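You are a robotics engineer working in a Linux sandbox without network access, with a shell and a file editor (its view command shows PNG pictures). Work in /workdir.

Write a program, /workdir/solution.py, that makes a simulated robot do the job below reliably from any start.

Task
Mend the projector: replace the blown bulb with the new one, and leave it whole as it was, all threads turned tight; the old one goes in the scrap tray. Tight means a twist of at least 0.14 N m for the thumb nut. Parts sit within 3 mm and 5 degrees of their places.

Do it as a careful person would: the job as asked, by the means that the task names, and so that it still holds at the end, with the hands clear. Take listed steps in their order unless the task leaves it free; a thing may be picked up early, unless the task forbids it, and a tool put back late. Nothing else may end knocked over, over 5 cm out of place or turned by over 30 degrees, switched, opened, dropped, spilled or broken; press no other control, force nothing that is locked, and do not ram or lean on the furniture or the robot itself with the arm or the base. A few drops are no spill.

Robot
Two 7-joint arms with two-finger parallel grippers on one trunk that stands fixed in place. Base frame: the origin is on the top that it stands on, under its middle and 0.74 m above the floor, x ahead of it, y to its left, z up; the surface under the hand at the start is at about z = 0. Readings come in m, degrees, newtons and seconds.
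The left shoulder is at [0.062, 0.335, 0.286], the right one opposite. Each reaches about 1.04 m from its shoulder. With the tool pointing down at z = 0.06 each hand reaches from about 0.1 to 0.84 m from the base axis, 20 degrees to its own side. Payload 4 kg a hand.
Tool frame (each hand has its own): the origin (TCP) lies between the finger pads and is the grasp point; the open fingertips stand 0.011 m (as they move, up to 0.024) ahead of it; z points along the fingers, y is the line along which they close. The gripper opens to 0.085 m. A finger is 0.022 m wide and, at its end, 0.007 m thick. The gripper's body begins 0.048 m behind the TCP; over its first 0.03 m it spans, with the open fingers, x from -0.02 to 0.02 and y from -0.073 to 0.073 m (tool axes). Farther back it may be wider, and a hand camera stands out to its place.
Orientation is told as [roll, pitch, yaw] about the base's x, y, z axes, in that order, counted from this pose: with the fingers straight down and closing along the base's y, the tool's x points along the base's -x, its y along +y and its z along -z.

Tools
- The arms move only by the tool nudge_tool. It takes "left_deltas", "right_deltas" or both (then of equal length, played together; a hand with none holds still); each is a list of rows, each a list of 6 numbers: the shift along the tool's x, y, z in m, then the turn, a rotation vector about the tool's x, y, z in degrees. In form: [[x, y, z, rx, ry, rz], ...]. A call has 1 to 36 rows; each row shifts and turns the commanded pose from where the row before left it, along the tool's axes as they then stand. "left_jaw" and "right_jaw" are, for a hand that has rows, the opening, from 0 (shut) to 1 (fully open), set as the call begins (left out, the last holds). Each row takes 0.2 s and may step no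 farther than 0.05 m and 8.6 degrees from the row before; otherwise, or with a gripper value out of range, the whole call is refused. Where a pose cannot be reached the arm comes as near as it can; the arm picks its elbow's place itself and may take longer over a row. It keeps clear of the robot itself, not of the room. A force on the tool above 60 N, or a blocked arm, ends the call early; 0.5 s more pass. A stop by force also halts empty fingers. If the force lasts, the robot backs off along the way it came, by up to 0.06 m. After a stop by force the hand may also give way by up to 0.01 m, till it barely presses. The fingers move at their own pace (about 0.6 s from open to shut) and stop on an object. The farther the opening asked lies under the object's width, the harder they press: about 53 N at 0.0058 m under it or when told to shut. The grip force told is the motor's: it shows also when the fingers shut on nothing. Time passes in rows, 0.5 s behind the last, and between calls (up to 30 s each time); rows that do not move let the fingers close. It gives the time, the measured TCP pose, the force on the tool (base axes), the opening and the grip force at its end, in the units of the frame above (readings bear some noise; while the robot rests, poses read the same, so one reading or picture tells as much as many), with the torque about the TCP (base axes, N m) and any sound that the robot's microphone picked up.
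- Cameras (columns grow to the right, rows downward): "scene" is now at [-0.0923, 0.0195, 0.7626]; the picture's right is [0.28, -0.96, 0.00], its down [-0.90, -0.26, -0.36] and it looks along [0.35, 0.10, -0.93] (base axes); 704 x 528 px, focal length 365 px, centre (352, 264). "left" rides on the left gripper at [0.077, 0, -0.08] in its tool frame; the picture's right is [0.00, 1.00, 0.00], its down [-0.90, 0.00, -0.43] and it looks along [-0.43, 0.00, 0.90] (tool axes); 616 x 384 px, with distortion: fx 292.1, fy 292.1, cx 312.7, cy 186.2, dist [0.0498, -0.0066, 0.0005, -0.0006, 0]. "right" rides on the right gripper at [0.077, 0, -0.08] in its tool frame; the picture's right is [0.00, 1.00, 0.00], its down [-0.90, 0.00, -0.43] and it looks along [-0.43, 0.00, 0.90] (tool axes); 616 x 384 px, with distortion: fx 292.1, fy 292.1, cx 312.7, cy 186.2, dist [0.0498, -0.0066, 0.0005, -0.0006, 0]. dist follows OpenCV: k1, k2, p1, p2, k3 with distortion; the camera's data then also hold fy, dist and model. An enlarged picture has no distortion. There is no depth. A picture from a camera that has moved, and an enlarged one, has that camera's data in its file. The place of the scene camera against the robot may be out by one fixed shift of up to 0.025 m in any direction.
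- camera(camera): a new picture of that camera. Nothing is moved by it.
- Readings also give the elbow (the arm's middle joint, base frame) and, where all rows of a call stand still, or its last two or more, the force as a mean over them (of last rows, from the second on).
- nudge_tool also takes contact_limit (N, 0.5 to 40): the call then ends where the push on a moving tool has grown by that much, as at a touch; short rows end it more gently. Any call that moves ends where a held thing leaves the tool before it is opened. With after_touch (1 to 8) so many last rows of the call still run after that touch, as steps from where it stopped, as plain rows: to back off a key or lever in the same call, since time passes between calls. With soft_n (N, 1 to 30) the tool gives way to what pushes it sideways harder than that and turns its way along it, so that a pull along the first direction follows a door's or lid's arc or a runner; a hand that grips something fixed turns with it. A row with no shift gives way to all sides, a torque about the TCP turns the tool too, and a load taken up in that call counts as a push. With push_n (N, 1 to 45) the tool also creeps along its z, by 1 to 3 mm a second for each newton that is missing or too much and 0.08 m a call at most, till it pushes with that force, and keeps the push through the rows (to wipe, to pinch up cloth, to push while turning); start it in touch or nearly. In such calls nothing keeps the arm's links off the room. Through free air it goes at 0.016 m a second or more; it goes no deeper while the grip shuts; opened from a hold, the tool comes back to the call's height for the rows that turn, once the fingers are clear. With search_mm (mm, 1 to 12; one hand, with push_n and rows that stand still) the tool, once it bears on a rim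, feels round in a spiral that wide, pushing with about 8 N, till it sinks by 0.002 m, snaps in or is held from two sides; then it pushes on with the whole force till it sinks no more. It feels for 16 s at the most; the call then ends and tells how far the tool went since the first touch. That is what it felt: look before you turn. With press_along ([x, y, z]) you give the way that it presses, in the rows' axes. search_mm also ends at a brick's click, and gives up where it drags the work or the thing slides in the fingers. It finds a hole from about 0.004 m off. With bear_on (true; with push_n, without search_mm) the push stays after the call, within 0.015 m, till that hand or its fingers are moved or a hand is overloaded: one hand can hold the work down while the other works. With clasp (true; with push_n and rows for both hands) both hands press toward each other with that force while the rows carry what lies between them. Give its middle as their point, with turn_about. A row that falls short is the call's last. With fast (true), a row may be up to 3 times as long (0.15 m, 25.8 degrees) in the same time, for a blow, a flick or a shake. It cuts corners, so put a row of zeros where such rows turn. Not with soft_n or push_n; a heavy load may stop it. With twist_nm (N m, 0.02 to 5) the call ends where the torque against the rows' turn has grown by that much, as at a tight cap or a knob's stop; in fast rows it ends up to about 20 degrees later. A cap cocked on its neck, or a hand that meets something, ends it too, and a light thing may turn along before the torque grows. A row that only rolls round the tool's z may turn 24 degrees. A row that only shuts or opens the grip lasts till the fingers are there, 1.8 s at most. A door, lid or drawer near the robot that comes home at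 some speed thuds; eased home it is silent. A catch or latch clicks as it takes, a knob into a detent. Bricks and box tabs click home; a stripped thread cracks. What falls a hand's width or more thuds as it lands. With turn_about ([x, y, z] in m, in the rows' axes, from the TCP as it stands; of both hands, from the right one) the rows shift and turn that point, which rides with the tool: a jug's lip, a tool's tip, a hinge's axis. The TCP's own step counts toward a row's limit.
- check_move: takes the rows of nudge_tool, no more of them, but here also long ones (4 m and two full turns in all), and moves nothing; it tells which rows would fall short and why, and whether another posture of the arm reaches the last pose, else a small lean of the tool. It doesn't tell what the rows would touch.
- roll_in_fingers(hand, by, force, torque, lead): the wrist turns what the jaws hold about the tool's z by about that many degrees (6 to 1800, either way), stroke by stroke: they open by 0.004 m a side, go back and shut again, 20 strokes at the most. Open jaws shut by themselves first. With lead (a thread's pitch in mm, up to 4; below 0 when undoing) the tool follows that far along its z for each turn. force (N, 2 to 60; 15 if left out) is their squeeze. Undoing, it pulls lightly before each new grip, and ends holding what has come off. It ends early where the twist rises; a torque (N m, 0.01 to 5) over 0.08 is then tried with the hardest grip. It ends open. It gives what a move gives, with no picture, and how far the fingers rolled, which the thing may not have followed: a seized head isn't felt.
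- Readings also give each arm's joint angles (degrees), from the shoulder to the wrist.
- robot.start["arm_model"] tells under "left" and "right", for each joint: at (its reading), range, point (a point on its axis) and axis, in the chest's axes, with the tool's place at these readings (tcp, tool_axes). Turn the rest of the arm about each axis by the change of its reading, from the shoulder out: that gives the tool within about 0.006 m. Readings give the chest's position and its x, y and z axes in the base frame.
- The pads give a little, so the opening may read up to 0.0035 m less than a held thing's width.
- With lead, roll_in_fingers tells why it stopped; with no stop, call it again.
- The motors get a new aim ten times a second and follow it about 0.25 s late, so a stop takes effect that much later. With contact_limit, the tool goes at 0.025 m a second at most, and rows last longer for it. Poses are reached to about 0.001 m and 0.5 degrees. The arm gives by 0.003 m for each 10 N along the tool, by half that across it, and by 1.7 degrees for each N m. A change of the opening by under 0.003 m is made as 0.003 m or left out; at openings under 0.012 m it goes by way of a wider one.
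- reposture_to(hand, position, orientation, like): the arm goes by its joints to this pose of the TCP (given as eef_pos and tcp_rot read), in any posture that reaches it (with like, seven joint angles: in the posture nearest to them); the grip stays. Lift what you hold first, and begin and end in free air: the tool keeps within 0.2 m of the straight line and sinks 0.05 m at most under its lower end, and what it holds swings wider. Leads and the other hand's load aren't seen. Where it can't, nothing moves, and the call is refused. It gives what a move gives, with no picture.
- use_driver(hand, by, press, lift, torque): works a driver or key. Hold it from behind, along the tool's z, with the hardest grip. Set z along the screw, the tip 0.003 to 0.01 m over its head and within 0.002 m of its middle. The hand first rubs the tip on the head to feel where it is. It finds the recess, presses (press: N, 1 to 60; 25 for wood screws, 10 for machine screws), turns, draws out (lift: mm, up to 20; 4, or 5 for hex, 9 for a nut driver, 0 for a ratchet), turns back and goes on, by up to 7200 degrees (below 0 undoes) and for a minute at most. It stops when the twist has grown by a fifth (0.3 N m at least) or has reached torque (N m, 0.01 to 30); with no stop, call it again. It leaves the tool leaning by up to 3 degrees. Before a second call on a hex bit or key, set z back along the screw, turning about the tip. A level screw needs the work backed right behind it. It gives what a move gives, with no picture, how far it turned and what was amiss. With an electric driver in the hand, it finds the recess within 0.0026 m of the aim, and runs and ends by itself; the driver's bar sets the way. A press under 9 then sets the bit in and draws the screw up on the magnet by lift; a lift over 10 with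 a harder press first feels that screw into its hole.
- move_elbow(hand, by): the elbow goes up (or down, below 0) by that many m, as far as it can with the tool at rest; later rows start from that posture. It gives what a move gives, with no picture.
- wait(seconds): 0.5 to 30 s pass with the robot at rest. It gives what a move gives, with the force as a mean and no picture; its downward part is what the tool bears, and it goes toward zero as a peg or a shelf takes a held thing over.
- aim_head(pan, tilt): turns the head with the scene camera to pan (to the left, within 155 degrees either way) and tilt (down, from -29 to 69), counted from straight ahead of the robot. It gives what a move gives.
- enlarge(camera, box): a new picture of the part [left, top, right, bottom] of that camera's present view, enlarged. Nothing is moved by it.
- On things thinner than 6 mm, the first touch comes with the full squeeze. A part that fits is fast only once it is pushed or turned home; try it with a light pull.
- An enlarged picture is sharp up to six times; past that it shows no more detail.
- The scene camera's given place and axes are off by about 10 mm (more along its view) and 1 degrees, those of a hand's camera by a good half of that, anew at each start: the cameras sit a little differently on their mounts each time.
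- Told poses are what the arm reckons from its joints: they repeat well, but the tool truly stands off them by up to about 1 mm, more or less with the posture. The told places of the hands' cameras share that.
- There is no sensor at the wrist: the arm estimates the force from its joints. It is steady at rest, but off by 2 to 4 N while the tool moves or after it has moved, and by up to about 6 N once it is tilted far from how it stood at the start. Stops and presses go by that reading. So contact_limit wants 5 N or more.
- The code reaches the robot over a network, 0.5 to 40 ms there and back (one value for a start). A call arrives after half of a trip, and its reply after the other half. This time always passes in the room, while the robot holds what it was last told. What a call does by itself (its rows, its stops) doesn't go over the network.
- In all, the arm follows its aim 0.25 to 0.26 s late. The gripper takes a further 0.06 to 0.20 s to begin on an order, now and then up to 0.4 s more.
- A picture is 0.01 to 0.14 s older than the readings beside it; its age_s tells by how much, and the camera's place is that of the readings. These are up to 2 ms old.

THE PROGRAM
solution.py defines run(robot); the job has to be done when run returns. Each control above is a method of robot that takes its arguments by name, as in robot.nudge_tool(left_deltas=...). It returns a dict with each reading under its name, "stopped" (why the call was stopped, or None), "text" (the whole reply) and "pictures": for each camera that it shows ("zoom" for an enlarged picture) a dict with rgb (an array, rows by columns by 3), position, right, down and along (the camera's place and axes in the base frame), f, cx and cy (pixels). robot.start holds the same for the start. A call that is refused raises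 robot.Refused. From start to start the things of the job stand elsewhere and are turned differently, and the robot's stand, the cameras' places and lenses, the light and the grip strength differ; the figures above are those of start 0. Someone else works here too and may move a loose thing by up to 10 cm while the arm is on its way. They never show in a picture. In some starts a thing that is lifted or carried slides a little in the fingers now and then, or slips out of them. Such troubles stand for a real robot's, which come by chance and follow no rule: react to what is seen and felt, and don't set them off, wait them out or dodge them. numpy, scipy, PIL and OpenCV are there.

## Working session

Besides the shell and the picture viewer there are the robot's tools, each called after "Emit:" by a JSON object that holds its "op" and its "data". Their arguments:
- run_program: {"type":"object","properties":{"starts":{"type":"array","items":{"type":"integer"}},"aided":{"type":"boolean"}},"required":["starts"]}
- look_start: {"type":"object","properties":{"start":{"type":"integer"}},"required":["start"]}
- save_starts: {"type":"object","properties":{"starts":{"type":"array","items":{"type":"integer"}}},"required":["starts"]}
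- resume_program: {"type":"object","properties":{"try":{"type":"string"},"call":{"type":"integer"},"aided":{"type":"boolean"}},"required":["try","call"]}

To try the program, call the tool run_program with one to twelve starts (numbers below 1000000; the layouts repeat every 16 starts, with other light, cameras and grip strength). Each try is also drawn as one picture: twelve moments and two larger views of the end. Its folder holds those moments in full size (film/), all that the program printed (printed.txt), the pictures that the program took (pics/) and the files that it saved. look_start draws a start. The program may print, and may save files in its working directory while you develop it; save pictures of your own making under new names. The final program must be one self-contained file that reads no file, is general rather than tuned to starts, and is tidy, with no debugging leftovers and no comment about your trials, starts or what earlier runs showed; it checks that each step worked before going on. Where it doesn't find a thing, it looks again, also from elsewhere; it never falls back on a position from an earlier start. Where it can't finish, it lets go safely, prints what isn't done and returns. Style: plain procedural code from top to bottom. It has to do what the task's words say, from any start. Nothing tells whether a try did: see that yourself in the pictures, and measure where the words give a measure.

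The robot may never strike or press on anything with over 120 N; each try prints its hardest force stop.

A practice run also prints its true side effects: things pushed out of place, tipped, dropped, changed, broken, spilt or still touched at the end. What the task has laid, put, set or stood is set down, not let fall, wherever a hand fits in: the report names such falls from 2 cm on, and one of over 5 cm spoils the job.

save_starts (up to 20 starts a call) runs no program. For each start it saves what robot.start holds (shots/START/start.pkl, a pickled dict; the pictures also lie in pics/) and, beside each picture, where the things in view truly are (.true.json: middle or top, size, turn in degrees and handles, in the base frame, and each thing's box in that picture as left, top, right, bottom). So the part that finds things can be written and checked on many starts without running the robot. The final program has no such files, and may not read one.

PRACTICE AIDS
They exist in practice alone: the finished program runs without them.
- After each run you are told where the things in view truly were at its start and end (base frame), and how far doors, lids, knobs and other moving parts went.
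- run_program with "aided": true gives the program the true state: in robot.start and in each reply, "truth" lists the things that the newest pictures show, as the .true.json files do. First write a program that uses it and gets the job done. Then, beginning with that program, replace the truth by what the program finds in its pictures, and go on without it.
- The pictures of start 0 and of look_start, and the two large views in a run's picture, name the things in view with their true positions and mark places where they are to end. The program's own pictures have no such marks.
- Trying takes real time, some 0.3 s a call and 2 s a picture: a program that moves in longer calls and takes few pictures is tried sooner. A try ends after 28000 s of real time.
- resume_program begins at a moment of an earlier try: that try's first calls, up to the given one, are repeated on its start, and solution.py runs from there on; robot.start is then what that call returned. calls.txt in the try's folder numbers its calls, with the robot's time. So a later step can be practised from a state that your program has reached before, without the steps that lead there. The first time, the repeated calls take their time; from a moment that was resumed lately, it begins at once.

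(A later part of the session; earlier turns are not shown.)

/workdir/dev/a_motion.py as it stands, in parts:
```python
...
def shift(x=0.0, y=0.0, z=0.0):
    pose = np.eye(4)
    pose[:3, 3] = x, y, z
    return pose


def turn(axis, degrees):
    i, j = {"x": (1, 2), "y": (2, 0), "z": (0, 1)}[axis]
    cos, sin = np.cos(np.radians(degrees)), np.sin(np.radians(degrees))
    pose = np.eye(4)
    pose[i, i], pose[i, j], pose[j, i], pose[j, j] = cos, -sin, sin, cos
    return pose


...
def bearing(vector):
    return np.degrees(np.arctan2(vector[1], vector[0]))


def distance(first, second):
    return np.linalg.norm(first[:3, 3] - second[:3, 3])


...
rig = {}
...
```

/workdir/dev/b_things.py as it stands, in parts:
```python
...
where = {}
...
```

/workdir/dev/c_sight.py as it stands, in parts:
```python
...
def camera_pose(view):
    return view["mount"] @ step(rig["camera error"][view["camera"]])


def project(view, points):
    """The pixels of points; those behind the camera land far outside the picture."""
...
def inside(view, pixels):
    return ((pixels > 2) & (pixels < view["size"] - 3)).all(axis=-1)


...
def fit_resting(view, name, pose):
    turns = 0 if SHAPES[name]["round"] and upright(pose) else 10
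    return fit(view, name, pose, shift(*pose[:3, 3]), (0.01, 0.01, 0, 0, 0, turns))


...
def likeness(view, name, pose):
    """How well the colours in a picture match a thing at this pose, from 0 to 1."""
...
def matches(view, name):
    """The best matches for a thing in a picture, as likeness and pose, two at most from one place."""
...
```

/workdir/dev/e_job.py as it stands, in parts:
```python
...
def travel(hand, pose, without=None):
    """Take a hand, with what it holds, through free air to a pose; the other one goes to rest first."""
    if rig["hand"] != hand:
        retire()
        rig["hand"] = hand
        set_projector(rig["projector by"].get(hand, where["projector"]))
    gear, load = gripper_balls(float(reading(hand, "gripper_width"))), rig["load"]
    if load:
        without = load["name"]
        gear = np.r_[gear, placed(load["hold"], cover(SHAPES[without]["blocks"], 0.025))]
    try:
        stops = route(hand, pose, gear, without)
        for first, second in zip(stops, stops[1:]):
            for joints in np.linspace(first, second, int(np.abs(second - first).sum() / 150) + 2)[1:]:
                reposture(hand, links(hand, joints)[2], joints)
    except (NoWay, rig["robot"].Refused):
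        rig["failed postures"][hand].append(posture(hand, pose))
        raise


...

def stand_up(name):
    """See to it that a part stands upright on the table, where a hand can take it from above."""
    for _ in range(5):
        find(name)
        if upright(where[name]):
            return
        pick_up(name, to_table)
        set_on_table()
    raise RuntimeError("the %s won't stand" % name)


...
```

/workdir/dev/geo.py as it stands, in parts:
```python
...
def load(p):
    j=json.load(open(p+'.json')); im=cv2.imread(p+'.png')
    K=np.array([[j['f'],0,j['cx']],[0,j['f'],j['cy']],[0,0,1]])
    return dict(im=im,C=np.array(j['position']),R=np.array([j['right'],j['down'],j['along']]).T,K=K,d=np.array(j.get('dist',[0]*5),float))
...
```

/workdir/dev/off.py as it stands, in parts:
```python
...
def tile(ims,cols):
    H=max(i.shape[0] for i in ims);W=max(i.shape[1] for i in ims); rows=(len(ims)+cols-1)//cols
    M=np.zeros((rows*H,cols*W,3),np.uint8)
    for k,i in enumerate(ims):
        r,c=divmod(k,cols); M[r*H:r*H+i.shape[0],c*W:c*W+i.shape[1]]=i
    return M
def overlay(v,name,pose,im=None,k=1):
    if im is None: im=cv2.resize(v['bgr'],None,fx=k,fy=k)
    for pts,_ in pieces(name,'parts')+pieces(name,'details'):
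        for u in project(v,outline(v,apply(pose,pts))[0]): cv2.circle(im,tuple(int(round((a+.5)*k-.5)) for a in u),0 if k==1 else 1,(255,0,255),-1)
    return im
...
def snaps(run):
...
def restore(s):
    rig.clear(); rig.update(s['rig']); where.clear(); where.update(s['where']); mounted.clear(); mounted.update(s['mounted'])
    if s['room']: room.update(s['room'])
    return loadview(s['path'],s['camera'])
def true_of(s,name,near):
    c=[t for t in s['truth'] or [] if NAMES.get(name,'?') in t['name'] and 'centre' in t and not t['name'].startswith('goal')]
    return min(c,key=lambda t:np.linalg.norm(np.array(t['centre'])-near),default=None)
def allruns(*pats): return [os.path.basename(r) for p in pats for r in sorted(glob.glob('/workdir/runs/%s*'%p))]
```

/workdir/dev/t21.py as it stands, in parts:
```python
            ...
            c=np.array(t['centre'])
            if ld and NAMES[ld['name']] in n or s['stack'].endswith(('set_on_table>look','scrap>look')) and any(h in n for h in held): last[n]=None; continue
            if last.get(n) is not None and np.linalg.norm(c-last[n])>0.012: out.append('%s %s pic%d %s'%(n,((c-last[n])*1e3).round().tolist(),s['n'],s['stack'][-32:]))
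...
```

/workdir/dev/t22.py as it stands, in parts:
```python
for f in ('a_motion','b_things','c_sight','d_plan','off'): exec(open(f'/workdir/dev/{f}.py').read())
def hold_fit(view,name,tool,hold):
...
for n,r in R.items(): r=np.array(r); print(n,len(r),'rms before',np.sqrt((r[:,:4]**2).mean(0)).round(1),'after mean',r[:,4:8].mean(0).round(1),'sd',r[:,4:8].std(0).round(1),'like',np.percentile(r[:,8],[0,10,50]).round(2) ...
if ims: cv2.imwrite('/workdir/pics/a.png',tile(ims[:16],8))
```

```bash
cd /workdir && tail -c +28001 dev/e_job.py; cat dev/z_hook.py dev/off.py mk.sh
```

```text
# ---- development logging
import sys, time, traceback
LOG = open('log.txt', 'w', buffering=1)
def log(*a): print(*a, file=LOG)
np.set_printoptions(precision=4, suppress=True, linewidth=200)
PIC = [0]; TRUTH = {}
NAMES = {'hood': 'lamp hood', 'new bulb': 'new bulb', 'old bulb': 'blown', 'front nut': 'thumb nut', 'rear nut': 'thumb nut', 'tray': 'scrap tray', 'holder': 'bulb holder'}
def true_of(name, near):
    c = [t for t in TRUTH.get('now', []) if NAMES.get(name, '?') in t['name'] and 'centre' in t and not t['name'].startswith('goal')]
    return min(c, key=lambda t: np.linalg.norm(np.array(t['centre']) - near), default=None)
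def compare(tag, name, pose):
    t = true_of(name, pose[:3, 3])
    if t: log('      TRUE', tag, name, 'true-mine mm', ((np.array(t['centre']) - pose[:3, 3]) * 1e3).round(1), 'yaw', t.get('yaw'), 'tilt', t.get('tilt'), 'mine yaw %.0f tilt %.0f' % (bearing(pose[:3, 0]) if upright(pose) else bearing(-pose[:3, 2]), np.degrees(np.arccos(np.clip(pose[2, 2], -1, 1)))))
import pickle
SNAPF = open('snaps.pkl', 'wb')
def SNAP(n, cam, st, r):
    pickle.dump({'n': n, 'camera': cam, 'stack': st, 'where': dict(where), 'mounted': set(mounted), 'truth': r.get('truth'), 'rig': {k: ({a: b for a, b in v.items() if a not in ('pictures', 'text', 'truth')} if k == 'now' else v) for k, v in rig.items() if k != 'robot'}, 'room': dict(room) if st.endswith('calibrate>look') and not TRUTH.setdefault('room', []) and not TRUTH['room'].append(1) else None}, SNAPF); SNAPF.flush()
def command(name, **a):
    st = [f.name for f in traceback.extract_stack()[:-1]]
    st = st[len(st) - st[::-1].index('attempt'):] if 'attempt' in st else st[-2:]
    st = '>'.join(n for n in st if n not in ('play', 'move', '<genexpr>', 'reposture', 'wrapped'))
    try: r = getattr(rig['robot'], name)(**a)
    except rig['robot'].Refused as e:
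        log('REFUSED', st, name, a if name != 'nudge_tool' else '', e); raise
    if 'clock' in r: rig['now'] = r
    if name in ('camera', 'enlarge'):
        PIC[0] += 1; TRUTH['now'] = r.get('truth') or []
        log('   pic %d %s %s %s' % (PIC[0], name, a['camera'], st))
        SNAP(PIC[0], a['camera'], st, r)
        if rig['load']: compare('load', rig['load']['name'], measured(rig['load']['hand']) @ rig['load']['hold'])
        return r
    if st.endswith('twist_felt'): TRUTH.setdefault('tw', []).append(float(reading(rig['hand'], 'moment')[2])); return r
    h = a.get('hand') or next((h for h in SIDE if h + '_deltas' in a), rig['hand'] or 'left')
    extra = [l for l in r['text'].split('\n') if not l.startswith(('left_', 'right_', 'clock', 'chest', 'head', 'left joints', 'right joints', 'stopped', 'truth'))]
    log('%6.1f %s %s %s %s F%s M%.2f w%.1f g%.0f q%s %s %s' % (r['clock'], st, h[0], (reading(h, 'eef_pos') * 1e3).round(1).tolist(), reading(h, 'tcp_rot').tolist(), reading(h, 'wrist_force').round().astype(int).tolist(), reading(h, 'moment')[2], 1e3 * reading(h, 'gripper_width'), reading(h, 'grasp_force'), reading(h, 'joint angles').round().astype(int).tolist(), ('STOP ' + r['stopped'][:110]) if r['stopped'] else '', ' ; '.join(extra)[:220]))
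    return r
def hook(fname, after):
    f = globals()[fname]
    def wrapped(*a, **k):
        r = f(*a, **k); after(r, *a, **k); return r
    globals()[fname] = wrapped
def _sight(r, view, name):
    log('      sight', name, 'moved', (row_between(np.linalg.inv(r) @ where[name], where[name]) * [1e3, 1e3, 1e3, 1, 1, 1]).round(1), 'like %.2f' % likeness(view, name, where[name])); compare('sight', name, where[name])
hook('sight', _sight)
def _seek(r, view, name):
    log('      seek', name, view['camera'], None if r is None else r[:3, 3].round(3))
    if r is not None: compare('seek', name, r)
hook('seek', _seek)
def _sp(r, view):
    p = where['projector']; q = fit(view, 'projector', p, p, (0.005, 0.005, 0, 0, 0, 2))
    log('      projector fit', (row_between(p, q)[[0, 1, 5]] * [1e3, 1e3, 1]).round(1), 'like %.2f' % likeness(view, 'projector', q))
hook('sight_projector', _sp)
hook('fit_camera', lambda r, v, *a: log('      CAL', v[0]['camera'], len(v), (rig['camera error'][v[0]['camera']] * [1e3, 1e3, 1e3, 1, 1, 1]).round(2), r[:2, 3].round(4), round(bearing(r[:3, 0]), 2)))
hook('lower', lambda r, *a: log('      LOWER', rig['load']['name'], round(r * 1e3, 1)))
def _tw(r, h): log('      TWIST %.2f sd %.2f' % (r, np.std(TRUTH['tw']))); TRUTH['tw'] = []
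hook('twist_felt', _tw)
hook('turning_room', lambda r, *a: log('      ARC', r))
_attempt = attempt
def attempt(action, *a):
    log('=== STEP', action.__name__, *a)
    def wrapped(*b):
        try: return action(*b)
        except (RuntimeError, rig['robot'].Refused) as e:
            log('!!! TROUBLE', e); raise
    try: return _attempt(wrapped, *a)
    except Exception:
        log(traceback.format_exc()); print(traceback.format_exc()[-250:]); raise SystemExit(0)
import json,glob,os,re,pickle,sys,time
def loadpic(path):
    path=path.replace('.png','').replace('.json','')
    j=json.load(open(path+'.json')); j['rgb']=cv2.imread(path+'.png')[...,::-1].copy(); return j
def loadview(path,cam=None):
    p=loadpic(path); cam=cam or re.search(r'_(left|right|scene|zoom)',os.path.basename(path)).group(1)
    v=make_view(cam,p); v['bgr']=p['rgb'][...,::-1].copy(); v['path']=path; return v
def reset():
    rig['camera error']={c:np.zeros(6) for c in('left','right','scene')}; rig['false leads']={}; rig['cast']={}; where.clear(); mounted.clear(); mounted.update(('hood','front nut','rear nut','old bulb'))
reset()
TRUE={}
for s in range(16):
    T={}
    for f in glob.glob(f'/workdir/shots/{s}/pics/*.true.json'):
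        for t in json.load(open(f))['things']: T[t['name']]=t
    TRUE[s]=T
TRAYS={0:(.249,.281,-81),1:(.161,-.178,95),2:(.064,-.166,99),3:(.276,.303,-79),4:(.211,.302,-66),5:(.214,-.192,82),6:(.307,.287,-82),7:(.272,-.321,96),8:(.23,-.156,116),9:(.272,-.173,87),10:(.125,-.179,117),11:(.085,-.185,96),12:(.202,.254,-93),13:(.198,-.143,103),14:(.228,-.203,64),15:(.26,.287,-101)}
RUNS=sorted(glob.glob('/workdir/runs/01[23]_start*'),key=lambda r:int(r.split('start')[-1])%16)
def startno(r): return int(r.split('start')[-1])
def pics(r): return sorted(p for p in glob.glob(r+'/pics/*.png') if '/000_' not in p)
def true_projector(s):
    t=TRUE[s%16]['lamp hood']; return shift(t['centre'][0],t['centre'][1],0)@turn('z',t['yaw']+180)
def true_world(s):
    b=TRUE[s%16]['new bulb']; t=TRAYS[s%16]; P=true_projector(s)
    return {'projector':P,'new bulb':shift(*b['centre'][:2],.0125)@turn('z',b['yaw']+180)@turn('y',90),'tray':shift(t[0],t[1],.014)@turn('z',t[2]),'holder':P@shift(-.21,.01,.009)}
def rectify(v,T,z,ur,vr,res):
    u,w=np.meshgrid(np.arange(*ur,res),np.arange(vr[1],vr[0],-res))
    px=project(v,apply(T,np.c_[u.ravel(),w.ravel(),np.full(u.size,z)])).reshape(*u.shape,2)
    return sample(v['bgr'],px)
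def tile(ims,cols):
    H=max(i.shape[0] for i in ims);W=max(i.shape[1] for i in ims); rows=(len(ims)+cols-1)//cols
    M=np.zeros((rows*H,cols*W,3),np.uint8)
    for k,i in enumerate(ims):
        r,c=divmod(k,cols); M[r*H:r*H+i.shape[0],c*W:c*W+i.shape[1]]=i
    return M
def overlay(v,name,pose,im=None,k=1):
    if im is None: im=cv2.resize(v['bgr'],None,fx=k,fy=k)
    for pts,_ in pieces(name,'parts')+pieces(name,'details'):
        for u in project(v,outline(v,apply(pose,pts))[0]): cv2.circle(im,tuple(int(round((a+.5)*k-.5)) for a in u),0 if k==1 else 1,(255,0,255),-1)
    return im
def yawof(P): return bearing(P[:3,0]) if upright(P) else bearing(P[:3,2])
np.set_printoptions(precision=4,suppress=True,linewidth=160)
NAMES = {'hood': 'lamp hood', 'new bulb': 'new bulb', 'old bulb': 'blown', 'front nut': 'thumb nut', 'rear nut': 'thumb nut', 'tray': 'scrap tray', 'holder': 'bulb holder'}
def snaps(run):
    r='/workdir/runs/'+run; F=sorted(pics(r),key=lambda p:int(p.split('/')[-1].split('_')[0])); out=[]
    with open(r+'/snaps.pkl','rb') as f:
        while 1:
            try: s=pickle.load(f)
            except EOFError: break
            s['path']=F[s['n']-1] if s['n']<=len(F) else None; s['run']=run; out.append(s)
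    rm=next((s['room'] for s in out if s['room']),None)
    for s in out: s['room']=rm
    return [s for s in out if s['path']]
def restore(s):
    rig.clear(); rig.update(s['rig']); where.clear(); where.update(s['where']); mounted.clear(); mounted.update(s['mounted'])
    if s['room']: room.update(s['room'])
    return loadview(s['path'],s['camera'])
def true_of(s,name,near):
    c=[t for t in s['truth'] or [] if NAMES.get(name,'?') in t['name'] and 'centre' in t and not t['name'].startswith('goal')]
    return min(c,key=lambda t:np.linalg.norm(np.array(t['centre'])-near),default=None)
def allruns(*pats): return [os.path.basename(r) for p in pats for r in sorted(glob.glob('/workdir/runs/%s*'%p))]
#!/bin/bash
cd /workdir/dev
if [ "$1" = final ]; then cat a_motion.py b_things.py c_sight.py d_plan.py e_job.py > ../solution.py; else cat a_motion.py b_things.py c_sight.py d_plan.py e_job.py z_hook.py > ../solution.py; fi
cd ..; python -c "import solution" && python -m pyflakes solution.py 2>/dev/null; wc -l solution.py
```

```bash
cd /workdir && ls runs | tr '\n' ' ' | tail -c 1500; echo; for r in runs/018_*; do echo $r; grep -c "pic " $r/log.txt; grep "TROUBLE" $r/log.txt | sort | uniq -c | cut -c1-150; done; cat pm.py
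```

```text
002_start0 003_start0 004_start0 005_start0 006_start0 007_start0 008_start0 009_start0 010_start0 011_start0 012_start1 012_start12 012_start3 012_start8 013_start16 013_start18 013_start20 013_start21 013_start22 013_start23 013_start25 013_start26 013_start27 013_start29 013_start30 013_start31 014_start0 014_start33 014_start34 014_start35 014_start36 014_start37 014_start38 014_start39 014_start41 014_start42 014_start44 014_start45 015_start2 015_start3 015_start5 015_start6 016_start2 016_start3 016_start5 016_start6 017_start0 017_start5 017_start7 017_start9 018_start48 018_start49 018_start52 018_start55 018_start56 018_start57 018_start58 018_start59 018_start60 018_start61 018_start62 018_start63 
runs/018_start48
68
      1 !!! TROUBLE it found no way there; nothing moved
      6 !!! TROUBLE no hand has room to move the old bulb
      2 !!! TROUBLE the old bulb isn't where it was
runs/018_start49
102
      2 !!! TROUBLE the old bulb isn't where it was
runs/018_start52
53
      1 !!! TROUBLE the hood stands 15 mm proud of its place
      1 !!! TROUBLE the hood stands 52 mm proud of its place
      1 !!! TROUBLE there is no room to put the hood down
runs/018_start55
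54
runs/018_start56
106
      1 !!! TROUBLE no hand has room to move the hood
      1 !!! TROUBLE the hood stands 5 mm proud of its place
      1 !!! TROUBLE the hood stands 51 mm proud of its place
      3 !!! TROUBLE the old bulb isn't where it was
runs/018_start57
185
      2 !!! TROUBLE the new bulb can't be found
      6 !!! TROUBLE the new bulb isn't where it was
runs/018_start58
65
      6 !!! TROUBLE no hand has room to move the old bulb
      2 !!! TROUBLE the old bulb isn't where it was
runs/018_start59
60
      1 !!! TROUBLE the tray isn't where it was
runs/018_start60
58
      1 !!! TROUBLE the fingers closed to 48.2 mm on the hood
      1 !!! TROUBLE the new bulb stands 7 mm proud of its place
runs/018_start61
196
      1 !!! TROUBLE the hood stands 8 mm proud of its place
      1 !!! TROUBLE the old bulb can't be found
      6 !!! TROUBLE the old bulb isn't where it was
runs/018_start62
59
      6 !!! TROUBLE no hand has room to move the old bulb
      2 !!! TROUBLE the old bulb isn't where it was
runs/018_start63
80
      3 !!! TROUBLE the old bulb isn't where it was
"""montage: pm.py run:pic,pic run:pic ..."""
import cv2,glob,sys,numpy as np
ims=[]
for a in sys.argv[1:]:
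    r,ns=a.split(':'); F=sorted((p for p in glob.glob(f'runs/{r}/pics/*.png') if '/000_' not in p),key=lambda p:int(p.split('/')[-1].split('_')[0]))
    for n in ns.split(','):
        i=cv2.resize(cv2.imread(F[int(n)-1]),(616,384)); cv2.putText(i,f'{r} {n}',(5,18),0,.6,(0,255,0),1); ims.append(i)
c=min(3,len(ims))
while len(ims)%c: ims.append(np.zeros_like(ims[0]))
cv2.imwrite('pics/a.png',np.vstack([np.hstack(ims[i:i+c]) for i in range(0,len(ims),c)]))
```

```bash
cd /workdir && cat > dev/t23.py <<'E'
for f in ('a_motion','b_things','c_sight','d_plan','off'): exec(open('/workdir/dev/'+f+'.py').read())
ims=[]
for run in allruns('016','017','018'):
    S=snaps(run); k=0
    for s in S:
        if s['stack'].endswith('scrap>look') and 'old bulb' in s['where'] and k<1:
            k+=1
            v=restore(s); P=where['old bulb']; t=true_of(s,'old bulb',P[:3,3])
            u=project(v,P[:3,3])[0].astype(int)
            im=cv2.copyMakeBorder(v['bgr'],100,100,100,100,0)[u[1]+20:u[1]+180,u[0]+10:u[0]+190]
            im=cv2.resize(im,None,fx=1.6,fy=1.6); q=fit_resting(v,'old bulb',P)
            e=camera_pose(v)[:3,3]-P[:3,3]
            cv2.putText(im,'%s %d L%.2f el%d'%(run[1:3]+run[9:],s['n'],likeness(v,'old bulb',q),np.degrees(np.arcsin(e[2]/np.linalg.norm(e)))),(3,14),0,.5,(0,255,0),1); ims.append(im)
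            if t: print(run,s['n'],((np.array(t['centre'])-P[:3,3])*1e3).round(),t.get('tilt'),t.get('yaw'),round(bearing(-P[:3,2])))
cv2.imwrite('/workdir/pics/a.png',tile(ims,6))
E
python dev/t23.py
```

```text
Traceback (most recent call last):
  File "/workdir/dev/t23.py", line 4, in <module>
    S=snaps(run); k=0
  File "<string>", line 46, in snaps
FileNotFoundError: [Errno 2] No such file or directory: '/workdir/runs/016_start2/snaps.pkl'
```

View /workdir/pics/a.png

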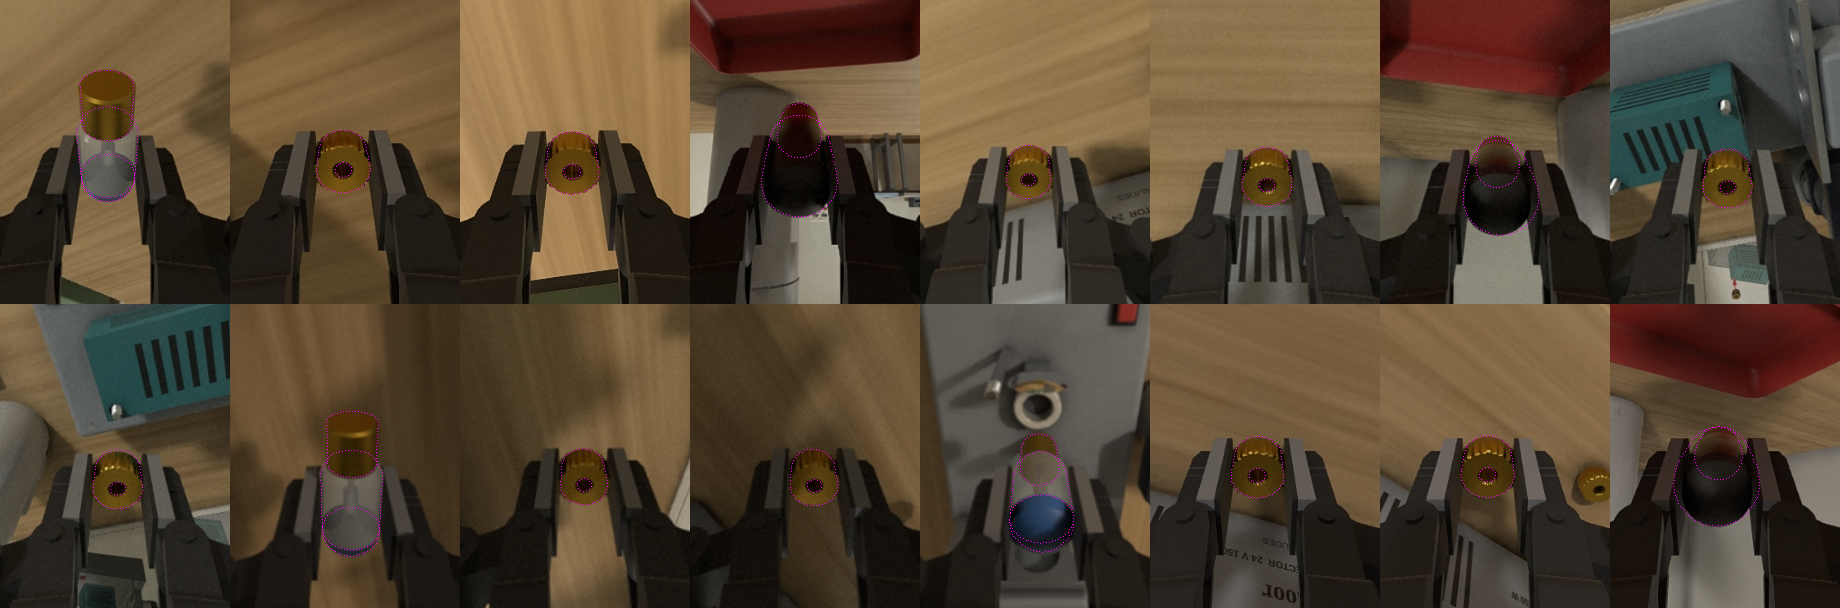

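```bash
cd /workdir && ls runs/017_start0 runs/018_start48 | head -30; sed -i "s/allruns('016','017','018')/allruns('018')/" dev/t23.py && python dev/t23.py
```

```text
runs/017_start0:
calls.txt
film
film.png
log.txt
pics
printed.txt
solution.py

runs/018_start48:
calls.txt
film
film.png
log.txt
pics
printed.txt
snaps.pkl
solution.py
018_start48 40 [11. -9.  1.] 90 94.0 -180
018_start49 42 [10.  4.  1.] 90 111.0 -160
018_start52 40 [ 5. -7.  1.] 90 50.0 141
018_start55 42 [7. 6. 1.] 90 -49.0 -139
018_start56 39 [ 9. 13.  1.] 90 -50.0 -140
018_start58 43 [13.  6.  1.] 90 -70.0 -160
018_start59 48 [ 8. -1.  1.] 90 -89.0 -179
018_start60 40 [ 12. -22.   1.] 90 30.0 120
018_start61 39 [14.  2. -1.] 90 -90.0 180
018_start62 39 [ 9. 16.  1.] 90 149.0 -121
018_start63 41 [  3. -15.   1.] 90 11.0 101
```

View /workdir/pics/a.png

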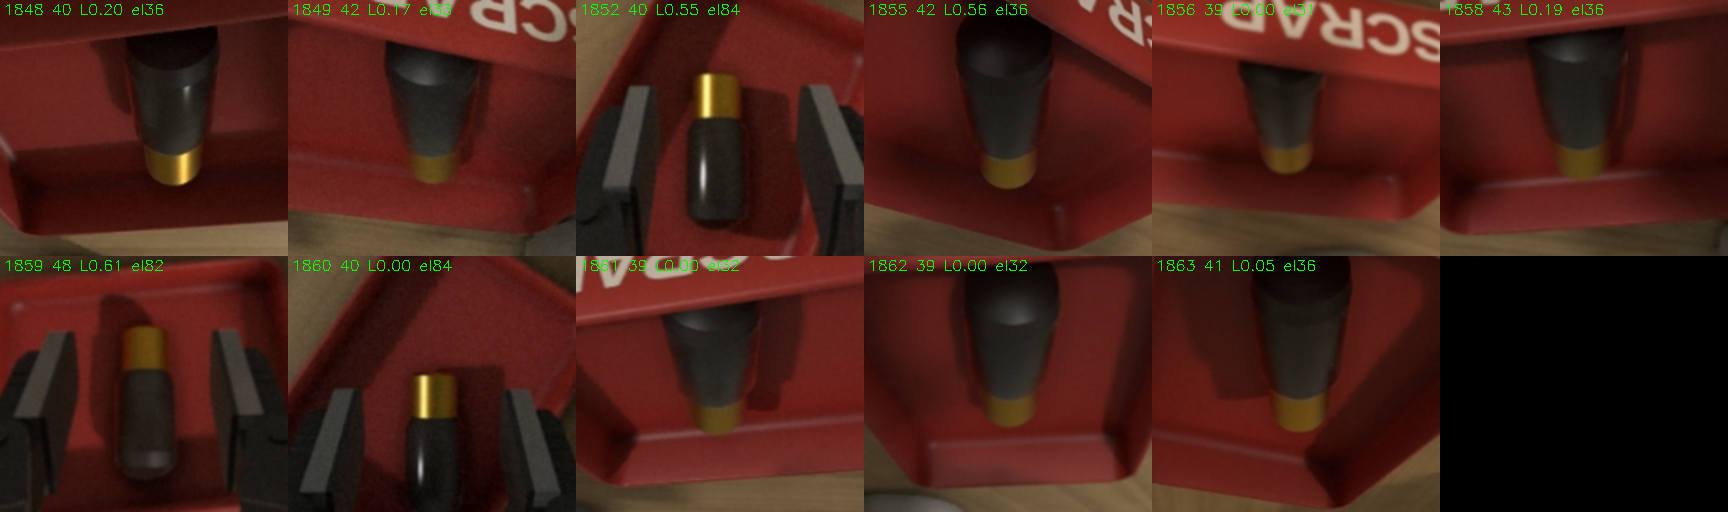

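```bash
cd /workdir && cat > dev/t24.py <<'E'
for f in ('a_motion','b_things','c_sight','d_plan','off'): exec(open('/workdir/dev/'+f+'.py').read())
name=sys.argv[1]; ims=[]; fp=[]; rows=[]
def tpose(t,name):
    c=t['centre']
    if t.get('tilt',0)<30: return shift(*c)
    return shift(*c)@turn('z',t['yaw']+(180 if name=='new bulb' else -90))@turn('y',90)
for run in allruns(*sys.argv[2:]):
    S=snaps(run); seen=set()
    for s in S:
        if s['rig']['load'] and s['rig']['load']['name']==name: continue
        if name in s['mounted'] or not s['truth'] or 'projector' not in s['where'] or len(s['rig']['projector by'])<2: continue
        if not any(k in s['stack'] for k in (('scrap',) if name=='old bulb' else ('stand_up','put_on'))): continue
        v=restore(s); rig['false leads']={}; where.pop(name,None)
        key=tuple(camera_pose(v)[:3,3].round(2))+(round(v['focal']),)
        if key in seen: continue
        seen.add(key)
        t=true_of(s,name,np.zeros(3)); m=matches(v,name); L=-1; el=d=0
        if t:
            P=tpose(t,name); e=camera_pose(v)[:3,3]-P[:3,3]; d=np.linalg.norm(e); el=np.degrees(np.arcsin(e[2]/d))
            if inside(v,project(v,P[:3,3]))[0] and 0.06*v['focal']/d>30:
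                L=max([sc for sc,p in m if distance(p,P)<0.015]+[0]); rows.append((L,likeness(v,name,P),el,d))
                if L<0.6:
                    u=project(v,P[:3,3])[0].astype(int); h=int(0.06*v['focal']/d)
                    im=cv2.copyMakeBorder(overlay(v,name,P),400,400,400,400,0)[u[1]+400-h:u[1]+400+h,u[0]+400-h:u[0]+400+h]; im=cv2.resize(im,(180,180))
                    cv2.putText(im,'%s %d %.2f %.2f el%d'%(run[9:],s['n'],L,rows[-1][1],el),(3,14),0,.45,(0,255,0),1); ims.append((L,im))
        for sc,p in m:
            if sc>0.33 and (not t or np.linalg.norm(p[:3,3]-t['centre'])>0.02):
                d=distance(camera_pose(v),p); u=project(v,p[:3,3])[0].astype(int); h=min(399,int(0.06*v['focal']/d))
                if h<30: continue
                im=cv2.copyMakeBorder(overlay(v,name,p),400,400,400,400,0)[u[1]+400-h:u[1]+400+h,u[0]+400-h:u[0]+400+h]; im=cv2.resize(im,(180,180))
                cv2.putText(im,'FP %s %d %.2f'%(run[9:],s['n'],sc),(3,14),0,.45,(0,0,255),1); fp.append((-sc,im)); break
R=np.array(rows); print(len(R),'true; hist',np.histogram(R[:,0],np.arange(0,1.01,.1))[0],'high views',np.histogram(R[R[:,2]>55,0],np.arange(0,1.01,.1))[0],'FP',np.sort([-f[0] for f in fp])[::-1][:12].round(2))
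ims.sort(key=lambda x:x[0]); fp.sort(key=lambda x:x[0])
cv2.imwrite('/workdir/pics/a.png',tile([i for _,i in ims[::max(1,len(ims)//30)][:30]]+[i for _,i in fp[:20]],10))
E
time python dev/t24.py 'old bulb' 018
```

```text
136 true; hist [23  3  5  8 20 41 36  0  0  0] high views [ 7  0  0  2  2 21 28  0  0  0] FP [0.89 0.89 0.89 0.88 0.73 0.73 0.72 0.72 0.69 0.68 0.68 0.68]
real	1m7.091s
user	1m6.340s
sys	0m0.420s
```

View /workdir/pics/a.png

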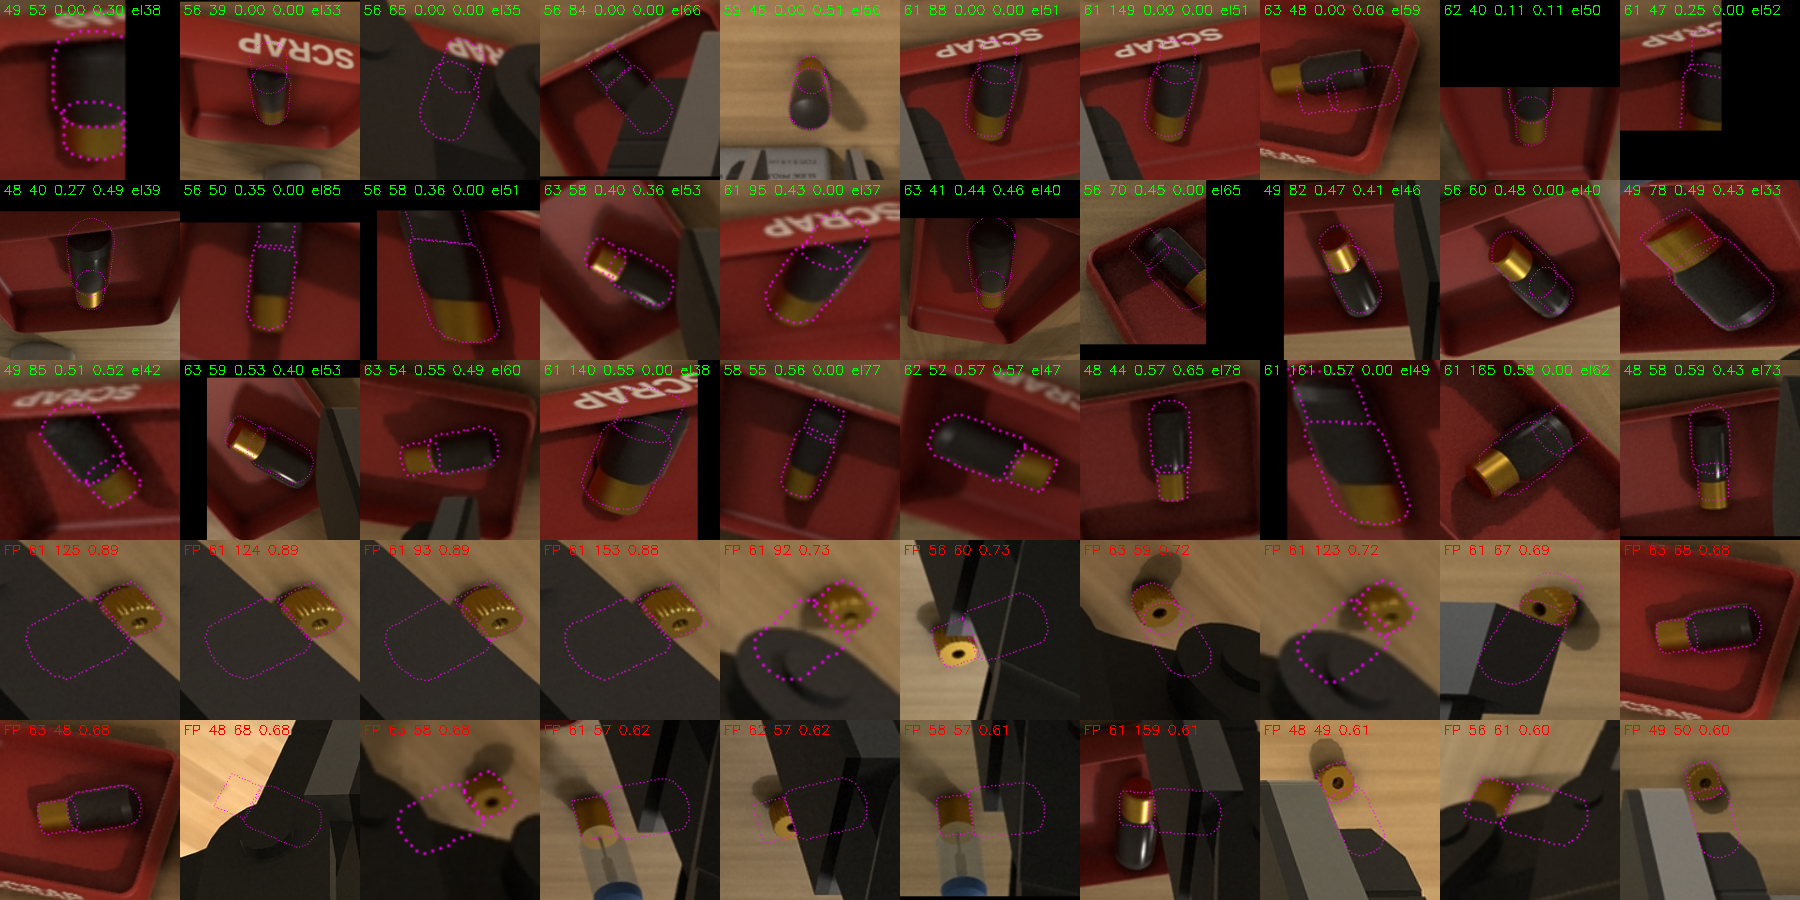

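```bash
cd /workdir && for r in runs/017_* runs/018_*; do echo -n "${r:5} "; grep -E "^ *[0-9.]+ scrap(>grasp>set_jaws)? [lr] " $r/log.txt | head -8 | python -c "
import sys,re
o=[];z0=None
for l in sys.stdin:
    p=re.findall(r'\[([^\]]*)\]',l); z=float(p[0].split(',')[2]); F=int(p[2].split(',')[2])
    if z0 is None: z0,F0=z,F; continue
    o.append('%.1f/%d%s'%(z-z0,F0-F,'*' if 'pop' in l else ''))
    if 'pop' in l: break
print(' '.join(o))"; done; grep -h -A8 "hood" runs/018_start55/printed.txt | head -20; python - <<'E'
import json,glob
for f in sorted(glob.glob('/workdir/shots/0/pics/*.true.json'))[:1]:
    for t in json.load(open(f))['things']: print({k:v for k,v in t.items() if k!='box'})
E
```

```text
017_start0 
017_start5 
017_start7 
017_start9 
018_start48 0.0/11 0.0/20 1.9/23 16.5/0*
018_start49 0.0/8 0.0/16 12.3/2*
018_start52 0.0/14 8.3/0*
018_start55 0.0/11 8.0/0*
018_start56 0.0/7 0.0/12 0.1/20 2.8/21 4.2/25 7.7/29
018_start57 
018_start58 0.0/9 0.0/17 0.7/23 3.1/26 5.4/31 21.3/2*
018_start59 0.0/10 0.0/22 1.8/29 24.9/-4*
018_start60 0.0/13 8.1/0*
018_start61 0.0/7 0.0/14 11.8/4*
018_start62 0.0/8 0.0/16 1.2/22 3.9/24 20.3/1*
018_start63 0.1/10 0.1/20 12.4/4*
{'name': 'lamp hood', 'centre': [0.15, -0.035, 0.113], 'size': [0.104, 0.054, 0.07], 'yaw': -90.0, 'tilt': 0, 'foot_top_z': [0.078, 0.148]}
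{'name': 'new bulb', 'centre': [0.045, -0.24, 0.013], 'size': [0.025, 0.025, 0.06], 'yaw': 155.0, 'tilt': 90, 'foot_top_z': [0.0, 0.025]}
{'name': 'thumb nut', 'centre': [0.13, 0.01, 0.155], 'size': [0.022, 0.022, 0.015], 'yaw': -90.0, 'tilt': 0, 'foot_top_z': [0.148, 0.163]}
{'name': 'thumb nut', 'centre': [0.17, -0.08, 0.155], 'size': [0.022, 0.022, 0.015], 'yaw': -90.0, 'tilt': 0, 'foot_top_z': [0.148, 0.163]}
{'name': 'proj scrap', 'top': [0.249, 0.281, 0.004], 'size': [0.124, 0.094], 'yaw': -81.0}
{'name': 'leaflet', 'centre': [0.405, -0.067, 0.133], 'size': [0.42, 0.193, 0.265], 'yaw': -97.0, 'tilt': 0, 'foot_top_z': [0.0, 0.265]}
{'name': 'slide projector', 'centre': [0.15, 0.014, 0.08], 'size': [0.288, 0.15, 0.159], 'yaw': -90.0, 'tilt': 0, 'foot_top_z': [0.0, 0.159]}
{'name': 'scrap tray', 'centre': [0.249, 0.281, 0.014], 'size': [0.13, 0.1, 0.028], 'yaw': -81.0, 'tilt': 0, 'foot_top_z': [0.0, 0.028]}
{'name': 'bulb holder', 'centre': [0.14, -0.245, 0.009], 'size': [0.05, 0.05, 0.018], 'yaw': -90.0, 'tilt': 0, 'foot_top_z': [0.0, 0.018]}
```

```bash
cd /workdir && grep -l roll_in_fingers runs/*/solution.py | tr '\n' ' '; grep -h roll_in runs/*/calls.txt | cut -c1-220 | head -12; grep -h -i -E "rolled|twist" runs/01[56]*/log.txt runs/00*/printed.txt runs/01[01]*/printed.txt 2>/dev/null | grep -v TWIST | cut -c1-420 | sort | uniq | head -12; grep -n -A14 "scrap>grasp" runs/018_start56/log.txt | cut -c1-190 | head -14
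```

```text
runs/003_start0/solution.py runs/004_start0/solution.py runs/005_start0/solution.py runs/017_start0/solution.py runs/017_start5/solution.py runs/017_start7/solution.py runs/017_start9/solution.py 19 15.0 s roll_in_fingers
20 109.1 s roll_in_fingers
23 180.8 s roll_in_fingers
26 252.1 s roll_in_fingers
29 261.1 s roll_in_fingers
20 109.1 s roll_in_fingers
23 180.8 s roll_in_fingers
26 252.1 s roll_in_fingers
29 261.1 s roll_in_fingers
49 356.3 s roll_in_fingers
51 430.1 s roll_in_fingers
53 501.2 s roll_in_fingers
 833.3 tighten>twist_felt r [171.2, 89.7, 173.9] [0.3, 0.3, -18.5] F[-1, 0, 3] M0.18 w21.5 g44 q[56, 28, -28, 100, 15, 55, 72]  
 834.3 tighten>twist_felt r [171.2, 89.7, 173.8] [0.2, 0.3, -18.6] F[-2, 0, 1] M0.18 w21.5 g44 q[56, 28, -28, 100, 15, 56, 72]  
 835.3 tighten>twist_felt r [171.2, 89.7, 173.8] [0.1, 0.3, -18.6] F[-2, 1, 1] M-0.06 w21.5 g44 q[56, 28, -28, 100, 15, 56, 72]  
 836.3 tighten>twist_felt r [171.2, 89.7, 173.7] [0.2, 0.3, -18.6] F[-2, 0, 2] M0.15 w21.5 g44 q[56, 28, -28, 100, 15, 56, 72]  
 838.1 tighten>twist_felt r [171.2, 89.6, 173.6] [0.2, 0.3, -22.5] F[0, 0, 2] M0.17 w22.0 g44 q[56, 28, -27, 100, 14, 55, 69]  
 839.1 tighten>twist_felt r [171.2, 89.6, 173.6] [0.2, 0.3, -22.6] F[-1, 1, 0] M-0.01 w22.0 g43 q[56, 28, -27, 100, 14, 55, 69]  
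 840.1 tighten>twist_felt r [171.2, 89.6, 173.5] [0.2, 0.3, -22.6] F[-1, 0, 0] M0.15 w22.0 g44 q[56, 28, -27, 100, 14, 55, 69]  
 841.1 tighten>twist_felt r [171.2, 89.6, 173.5] [0.2, 0.3, -22.6] F[-1, 1, 0] M0.13 w22.0 g44 q[56, 28, -27, 100, 14, 55, 69]  
 843.6 tighten>twist_felt r [171.2, 89.5, 173.2] [0.0, 0.3, -26.8] F[0, 1, -2] M0.10 w22.0 g43 q[57, 28, -26, 100, 14, 55, 65]  
 844.6 tighten>twist_felt r [171.2, 89.5, 173.2] [0.1, 0.3, -26.8] F[0, 0, -2] M0.08 w22.0 g44 q[57, 28, -26, 100, 14, 55, 65]  
 845.6 tighten>twist_felt r [171.1, 89.5, 173.1] [0.0, 0.3, -26.9] F[0, 1, -3] M0.19 w22.0 g43 q[57, 28, -26, 100, 14, 55, 65]  
 846.6 tighten>twist_felt r [171.1, 89.5, 173.1] [0.0, 0.3, -26.9] F[-1, 1, -4] M0.12 w22.0 g44 q[57, 28, -26, 100, 14, 55, 65]  
279: 496.6 scrap>grasp>set_jaws r [199.7, 189.5, 131.0] [0.0, 14.8, -89.8] F[-2, 0, 0] M0.09 w24.7 g53 q[70, 33, -3, 99, -5, 34, 22]  
280- 497.7 scrap r [199.7, 189.4, 131.0] [0.0, 14.8, -89.8] F[-1, 3, -7] M0.09 w24.7 g53 q[70, 33, -3, 99, -5, 34, 22]  
281- 498.6 scrap r [199.7, 189.4, 131.0] [0.0, 14.8, -89.8] F[-1, 4, -12] M0.06 w24.7 g52 q[70, 33, -3, 99, -5, 34, 21]  
282- 499.7 scrap r [199.7, 189.3, 131.1] [0.0, 14.7, -89.9] F[0, 7, -20] M0.06 w24.7 g53 q[70, 33, -3, 99, -5, 34, 21]  
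283- 500.6 scrap r [199.7, 187.2, 133.8] [-0.1, 14.7, -89.9] F[-1, 6, -21] M-0.14 w24.7 g53 q[70, 32, -3, 99, -5, 35, 21]  
284- 501.5 scrap r [199.8, 186.2, 135.2] [-0.2, 14.4, -89.9] F[-1, 3, -25] M-0.16 w24.7 g53 q[70, 32, -3, 99, -5, 35, 21]  
285- 502.6 scrap r [200.4, 183.5, 138.7] [-0.2, 14.1, -90.1] F[-1, -3, -29] M-0.25 w24.7 g52 q[70, 32, -3, 99, -5, 36, 21]  
286- 504.5 scrap>lift r [200.8, 188.3, 168.8] [0.0, 15.1, -89.9] F[0, 1, 0] M0.06 w24.7 g52 q[70, 29, -3, 97, -5, 40, 21]  heard: pop
287- 506.5 scrap>lift r [200.9, 189.7, 213.8] [0.0, 15.1, -89.9] F[1, 0, -1] M-0.26 w24.7 g53 q[70, 26, -3, 92, -4, 47, 20]  
288- 510.4 scrap>bring>travel r [325.1, 245.1, 298.2] [10.8, 30.0, -92.6] F[-1, 0, -2] M-0.41 w24.7 g53 q[62, 25, -4, 85, 2, 38, 18]  
289- 513.7 scrap>bring>travel r [244.8, -146.1, 141.0] [-0.1, -45.0, -139.9] F[2, 0, -1] M-0.60 w24.7 g52 q[42, 41, 0, 99, -2, 85, -2]  
290- 514.6 scrap>bring>travel r [244.9, -145.8, 100.8] [-0.1, -45.2, -139.8] F[2, 0, 1] M-0.07 w24.7 g52 q[42, 46, 0, 100, -2, 80, -2]  
291-   pic 38 camera right scrap>bring>look
292-      TRUE load old bulb true-mine mm [ 0.4 -0.6 -0.6] yaw 40.0 tilt 56 mine yaw -140 tilt 60
```

```bash
cd /workdir && grep -E "tighten|TWIST" runs/018_start55/log.txt | tail -32 | sed -E 's/ q\[[^]]*\]//' | cut -c1-170
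```

```text
1161.6 tighten>holds_twist>set_jaws r [179.2, 32.2, 173.1] [0.0, 0.1, -26.5] F[1, 0, -1] M0.04 w30.4 g0  
      TWIST 0.04 sd 0.00
1169.8 tighten>holds_twist>grasp>set_jaws r [178.7, 31.0, 172.8] [-0.2, 0.1, -26.4] F[0, -3, 0] M0.18 w22.1 g46  
1170.7 tighten>holds_twist>spin r [179.1, 30.9, 172.3] [-0.4, -0.2, -33.7] F[-2, -2, 0] M0.25 w22.1 g45  
      TWIST 0.08 sd 0.05
1178.8 tighten>holds_twist>set_jaws r [179.1, 32.1, 173.4] [0.1, 0.0, -34.1] F[0, 0, 0] M-0.07 w30.4 g0  
      TWIST -0.07 sd 0.00
1187.0 tighten>holds_twist>grasp>set_jaws r [178.7, 31.1, 173.2] [0.0, 0.0, -34.1] F[-2, -2, 0] M-0.23 w22.1 g45  
1187.9 tighten>holds_twist>spin r [179.0, 31.1, 172.6] [-0.2, -0.4, -41.6] F[-2, -4, -1] M0.15 w21.2 g44  
      TWIST 0.02 sd 0.06
1195.9 tighten>holds_twist>set_jaws r [179.0, 32.4, 173.5] [-0.2, -0.2, -42.2] F[1, -1, -3] M-0.08 w31.3 g0  
      TWIST -0.08 sd 0.00
1204.1 tighten>holds_twist>grasp>set_jaws r [178.8, 31.5, 173.2] [-0.3, -0.2, -42.2] F[-1, -4, -2] M-0.11 w21.2 g45  
1205.0 tighten>holds_twist>spin r [179.1, 31.4, 172.9] [-0.3, -0.2, -49.6] F[-1, -4, 0] M0.36 w21.6 g45  
      TWIST 0.20 sd 0.05
1213.0 tighten>holds_twist>set_jaws r [179.6, 32.3, 172.9] [-0.2, -0.2, -50.1] F[1, 0, -2] M0.06 w31.3 g0  
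      TWIST 0.06 sd 0.00
1221.4 tighten>wind_back>spin r [179.6, 32.4, 173.0] [0.0, -0.3, -18.0] F[1, -1, 1] M0.04 w31.3 g0  
1222.2 tighten>wind_back>true_up r [179.0, 30.6, 174.4] [-0.2, 0.2, -18.6] F[-1, 0, 1] M0.00 w31.3 g0  
1223.3 tighten>grasp>set_jaws r [179.1, 30.7, 174.4] [0.0, 0.2, -18.5] F[-1, 0, 1] M-0.10 w21.2 g17  
1224.0 tighten r [179.1, 30.7, 174.4] [0.0, 0.2, -18.5] F[-1, -1, 4] M-0.03 w21.2 g17  
1227.9 tighten>spin r [179.5, 30.5, 172.3] [-0.1, 0.0, 141.2] F[1, -1, 0] M-0.03 w21.6 g19  
1232.2 tighten>wind_back>spin r [179.5, 30.6, 173.5] [0.0, -0.1, -18.5] F[2, 0, 1] M-0.02 w30.8 g0  
1233.0 tighten>wind_back>true_up r [179.6, 30.7, 173.5] [0.0, -0.1, -18.7] F[2, 0, 1] M-0.02 w30.8 g0  
1234.1 tighten>holds_twist>grasp>set_jaws r [179.6, 30.5, 174.8] [0.0, -0.1, -18.7] F[1, -1, 1] M0.01 w21.2 g45  
1235.0 tighten>holds_twist>spin r [179.3, 30.6, 174.7] [0.0, -0.1, -25.7] F[3, -2, 1] M0.41 w21.6 g45  
      TWIST 0.22 sd 0.09
1243.0 tighten>holds_twist>set_jaws r [179.4, 30.5, 174.6] [0.0, -0.1, -26.7] F[2, -2, 1] M-0.03 w30.4 g0  
      TWIST -0.03 sd 0.00
1251.0 tighten>set_jaws r [179.4, 30.6, 174.7] [0.0, -0.1, -26.7] F[2, -2, 1] M-0.04 w34.5 g0  
1252.3 tighten r [179.0, 30.3, 235.3] [0.1, -0.1, -26.7] F[0, -1, 0] M-0.08 w34.5 g0  
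   pic 54 camera right tighten>look
```

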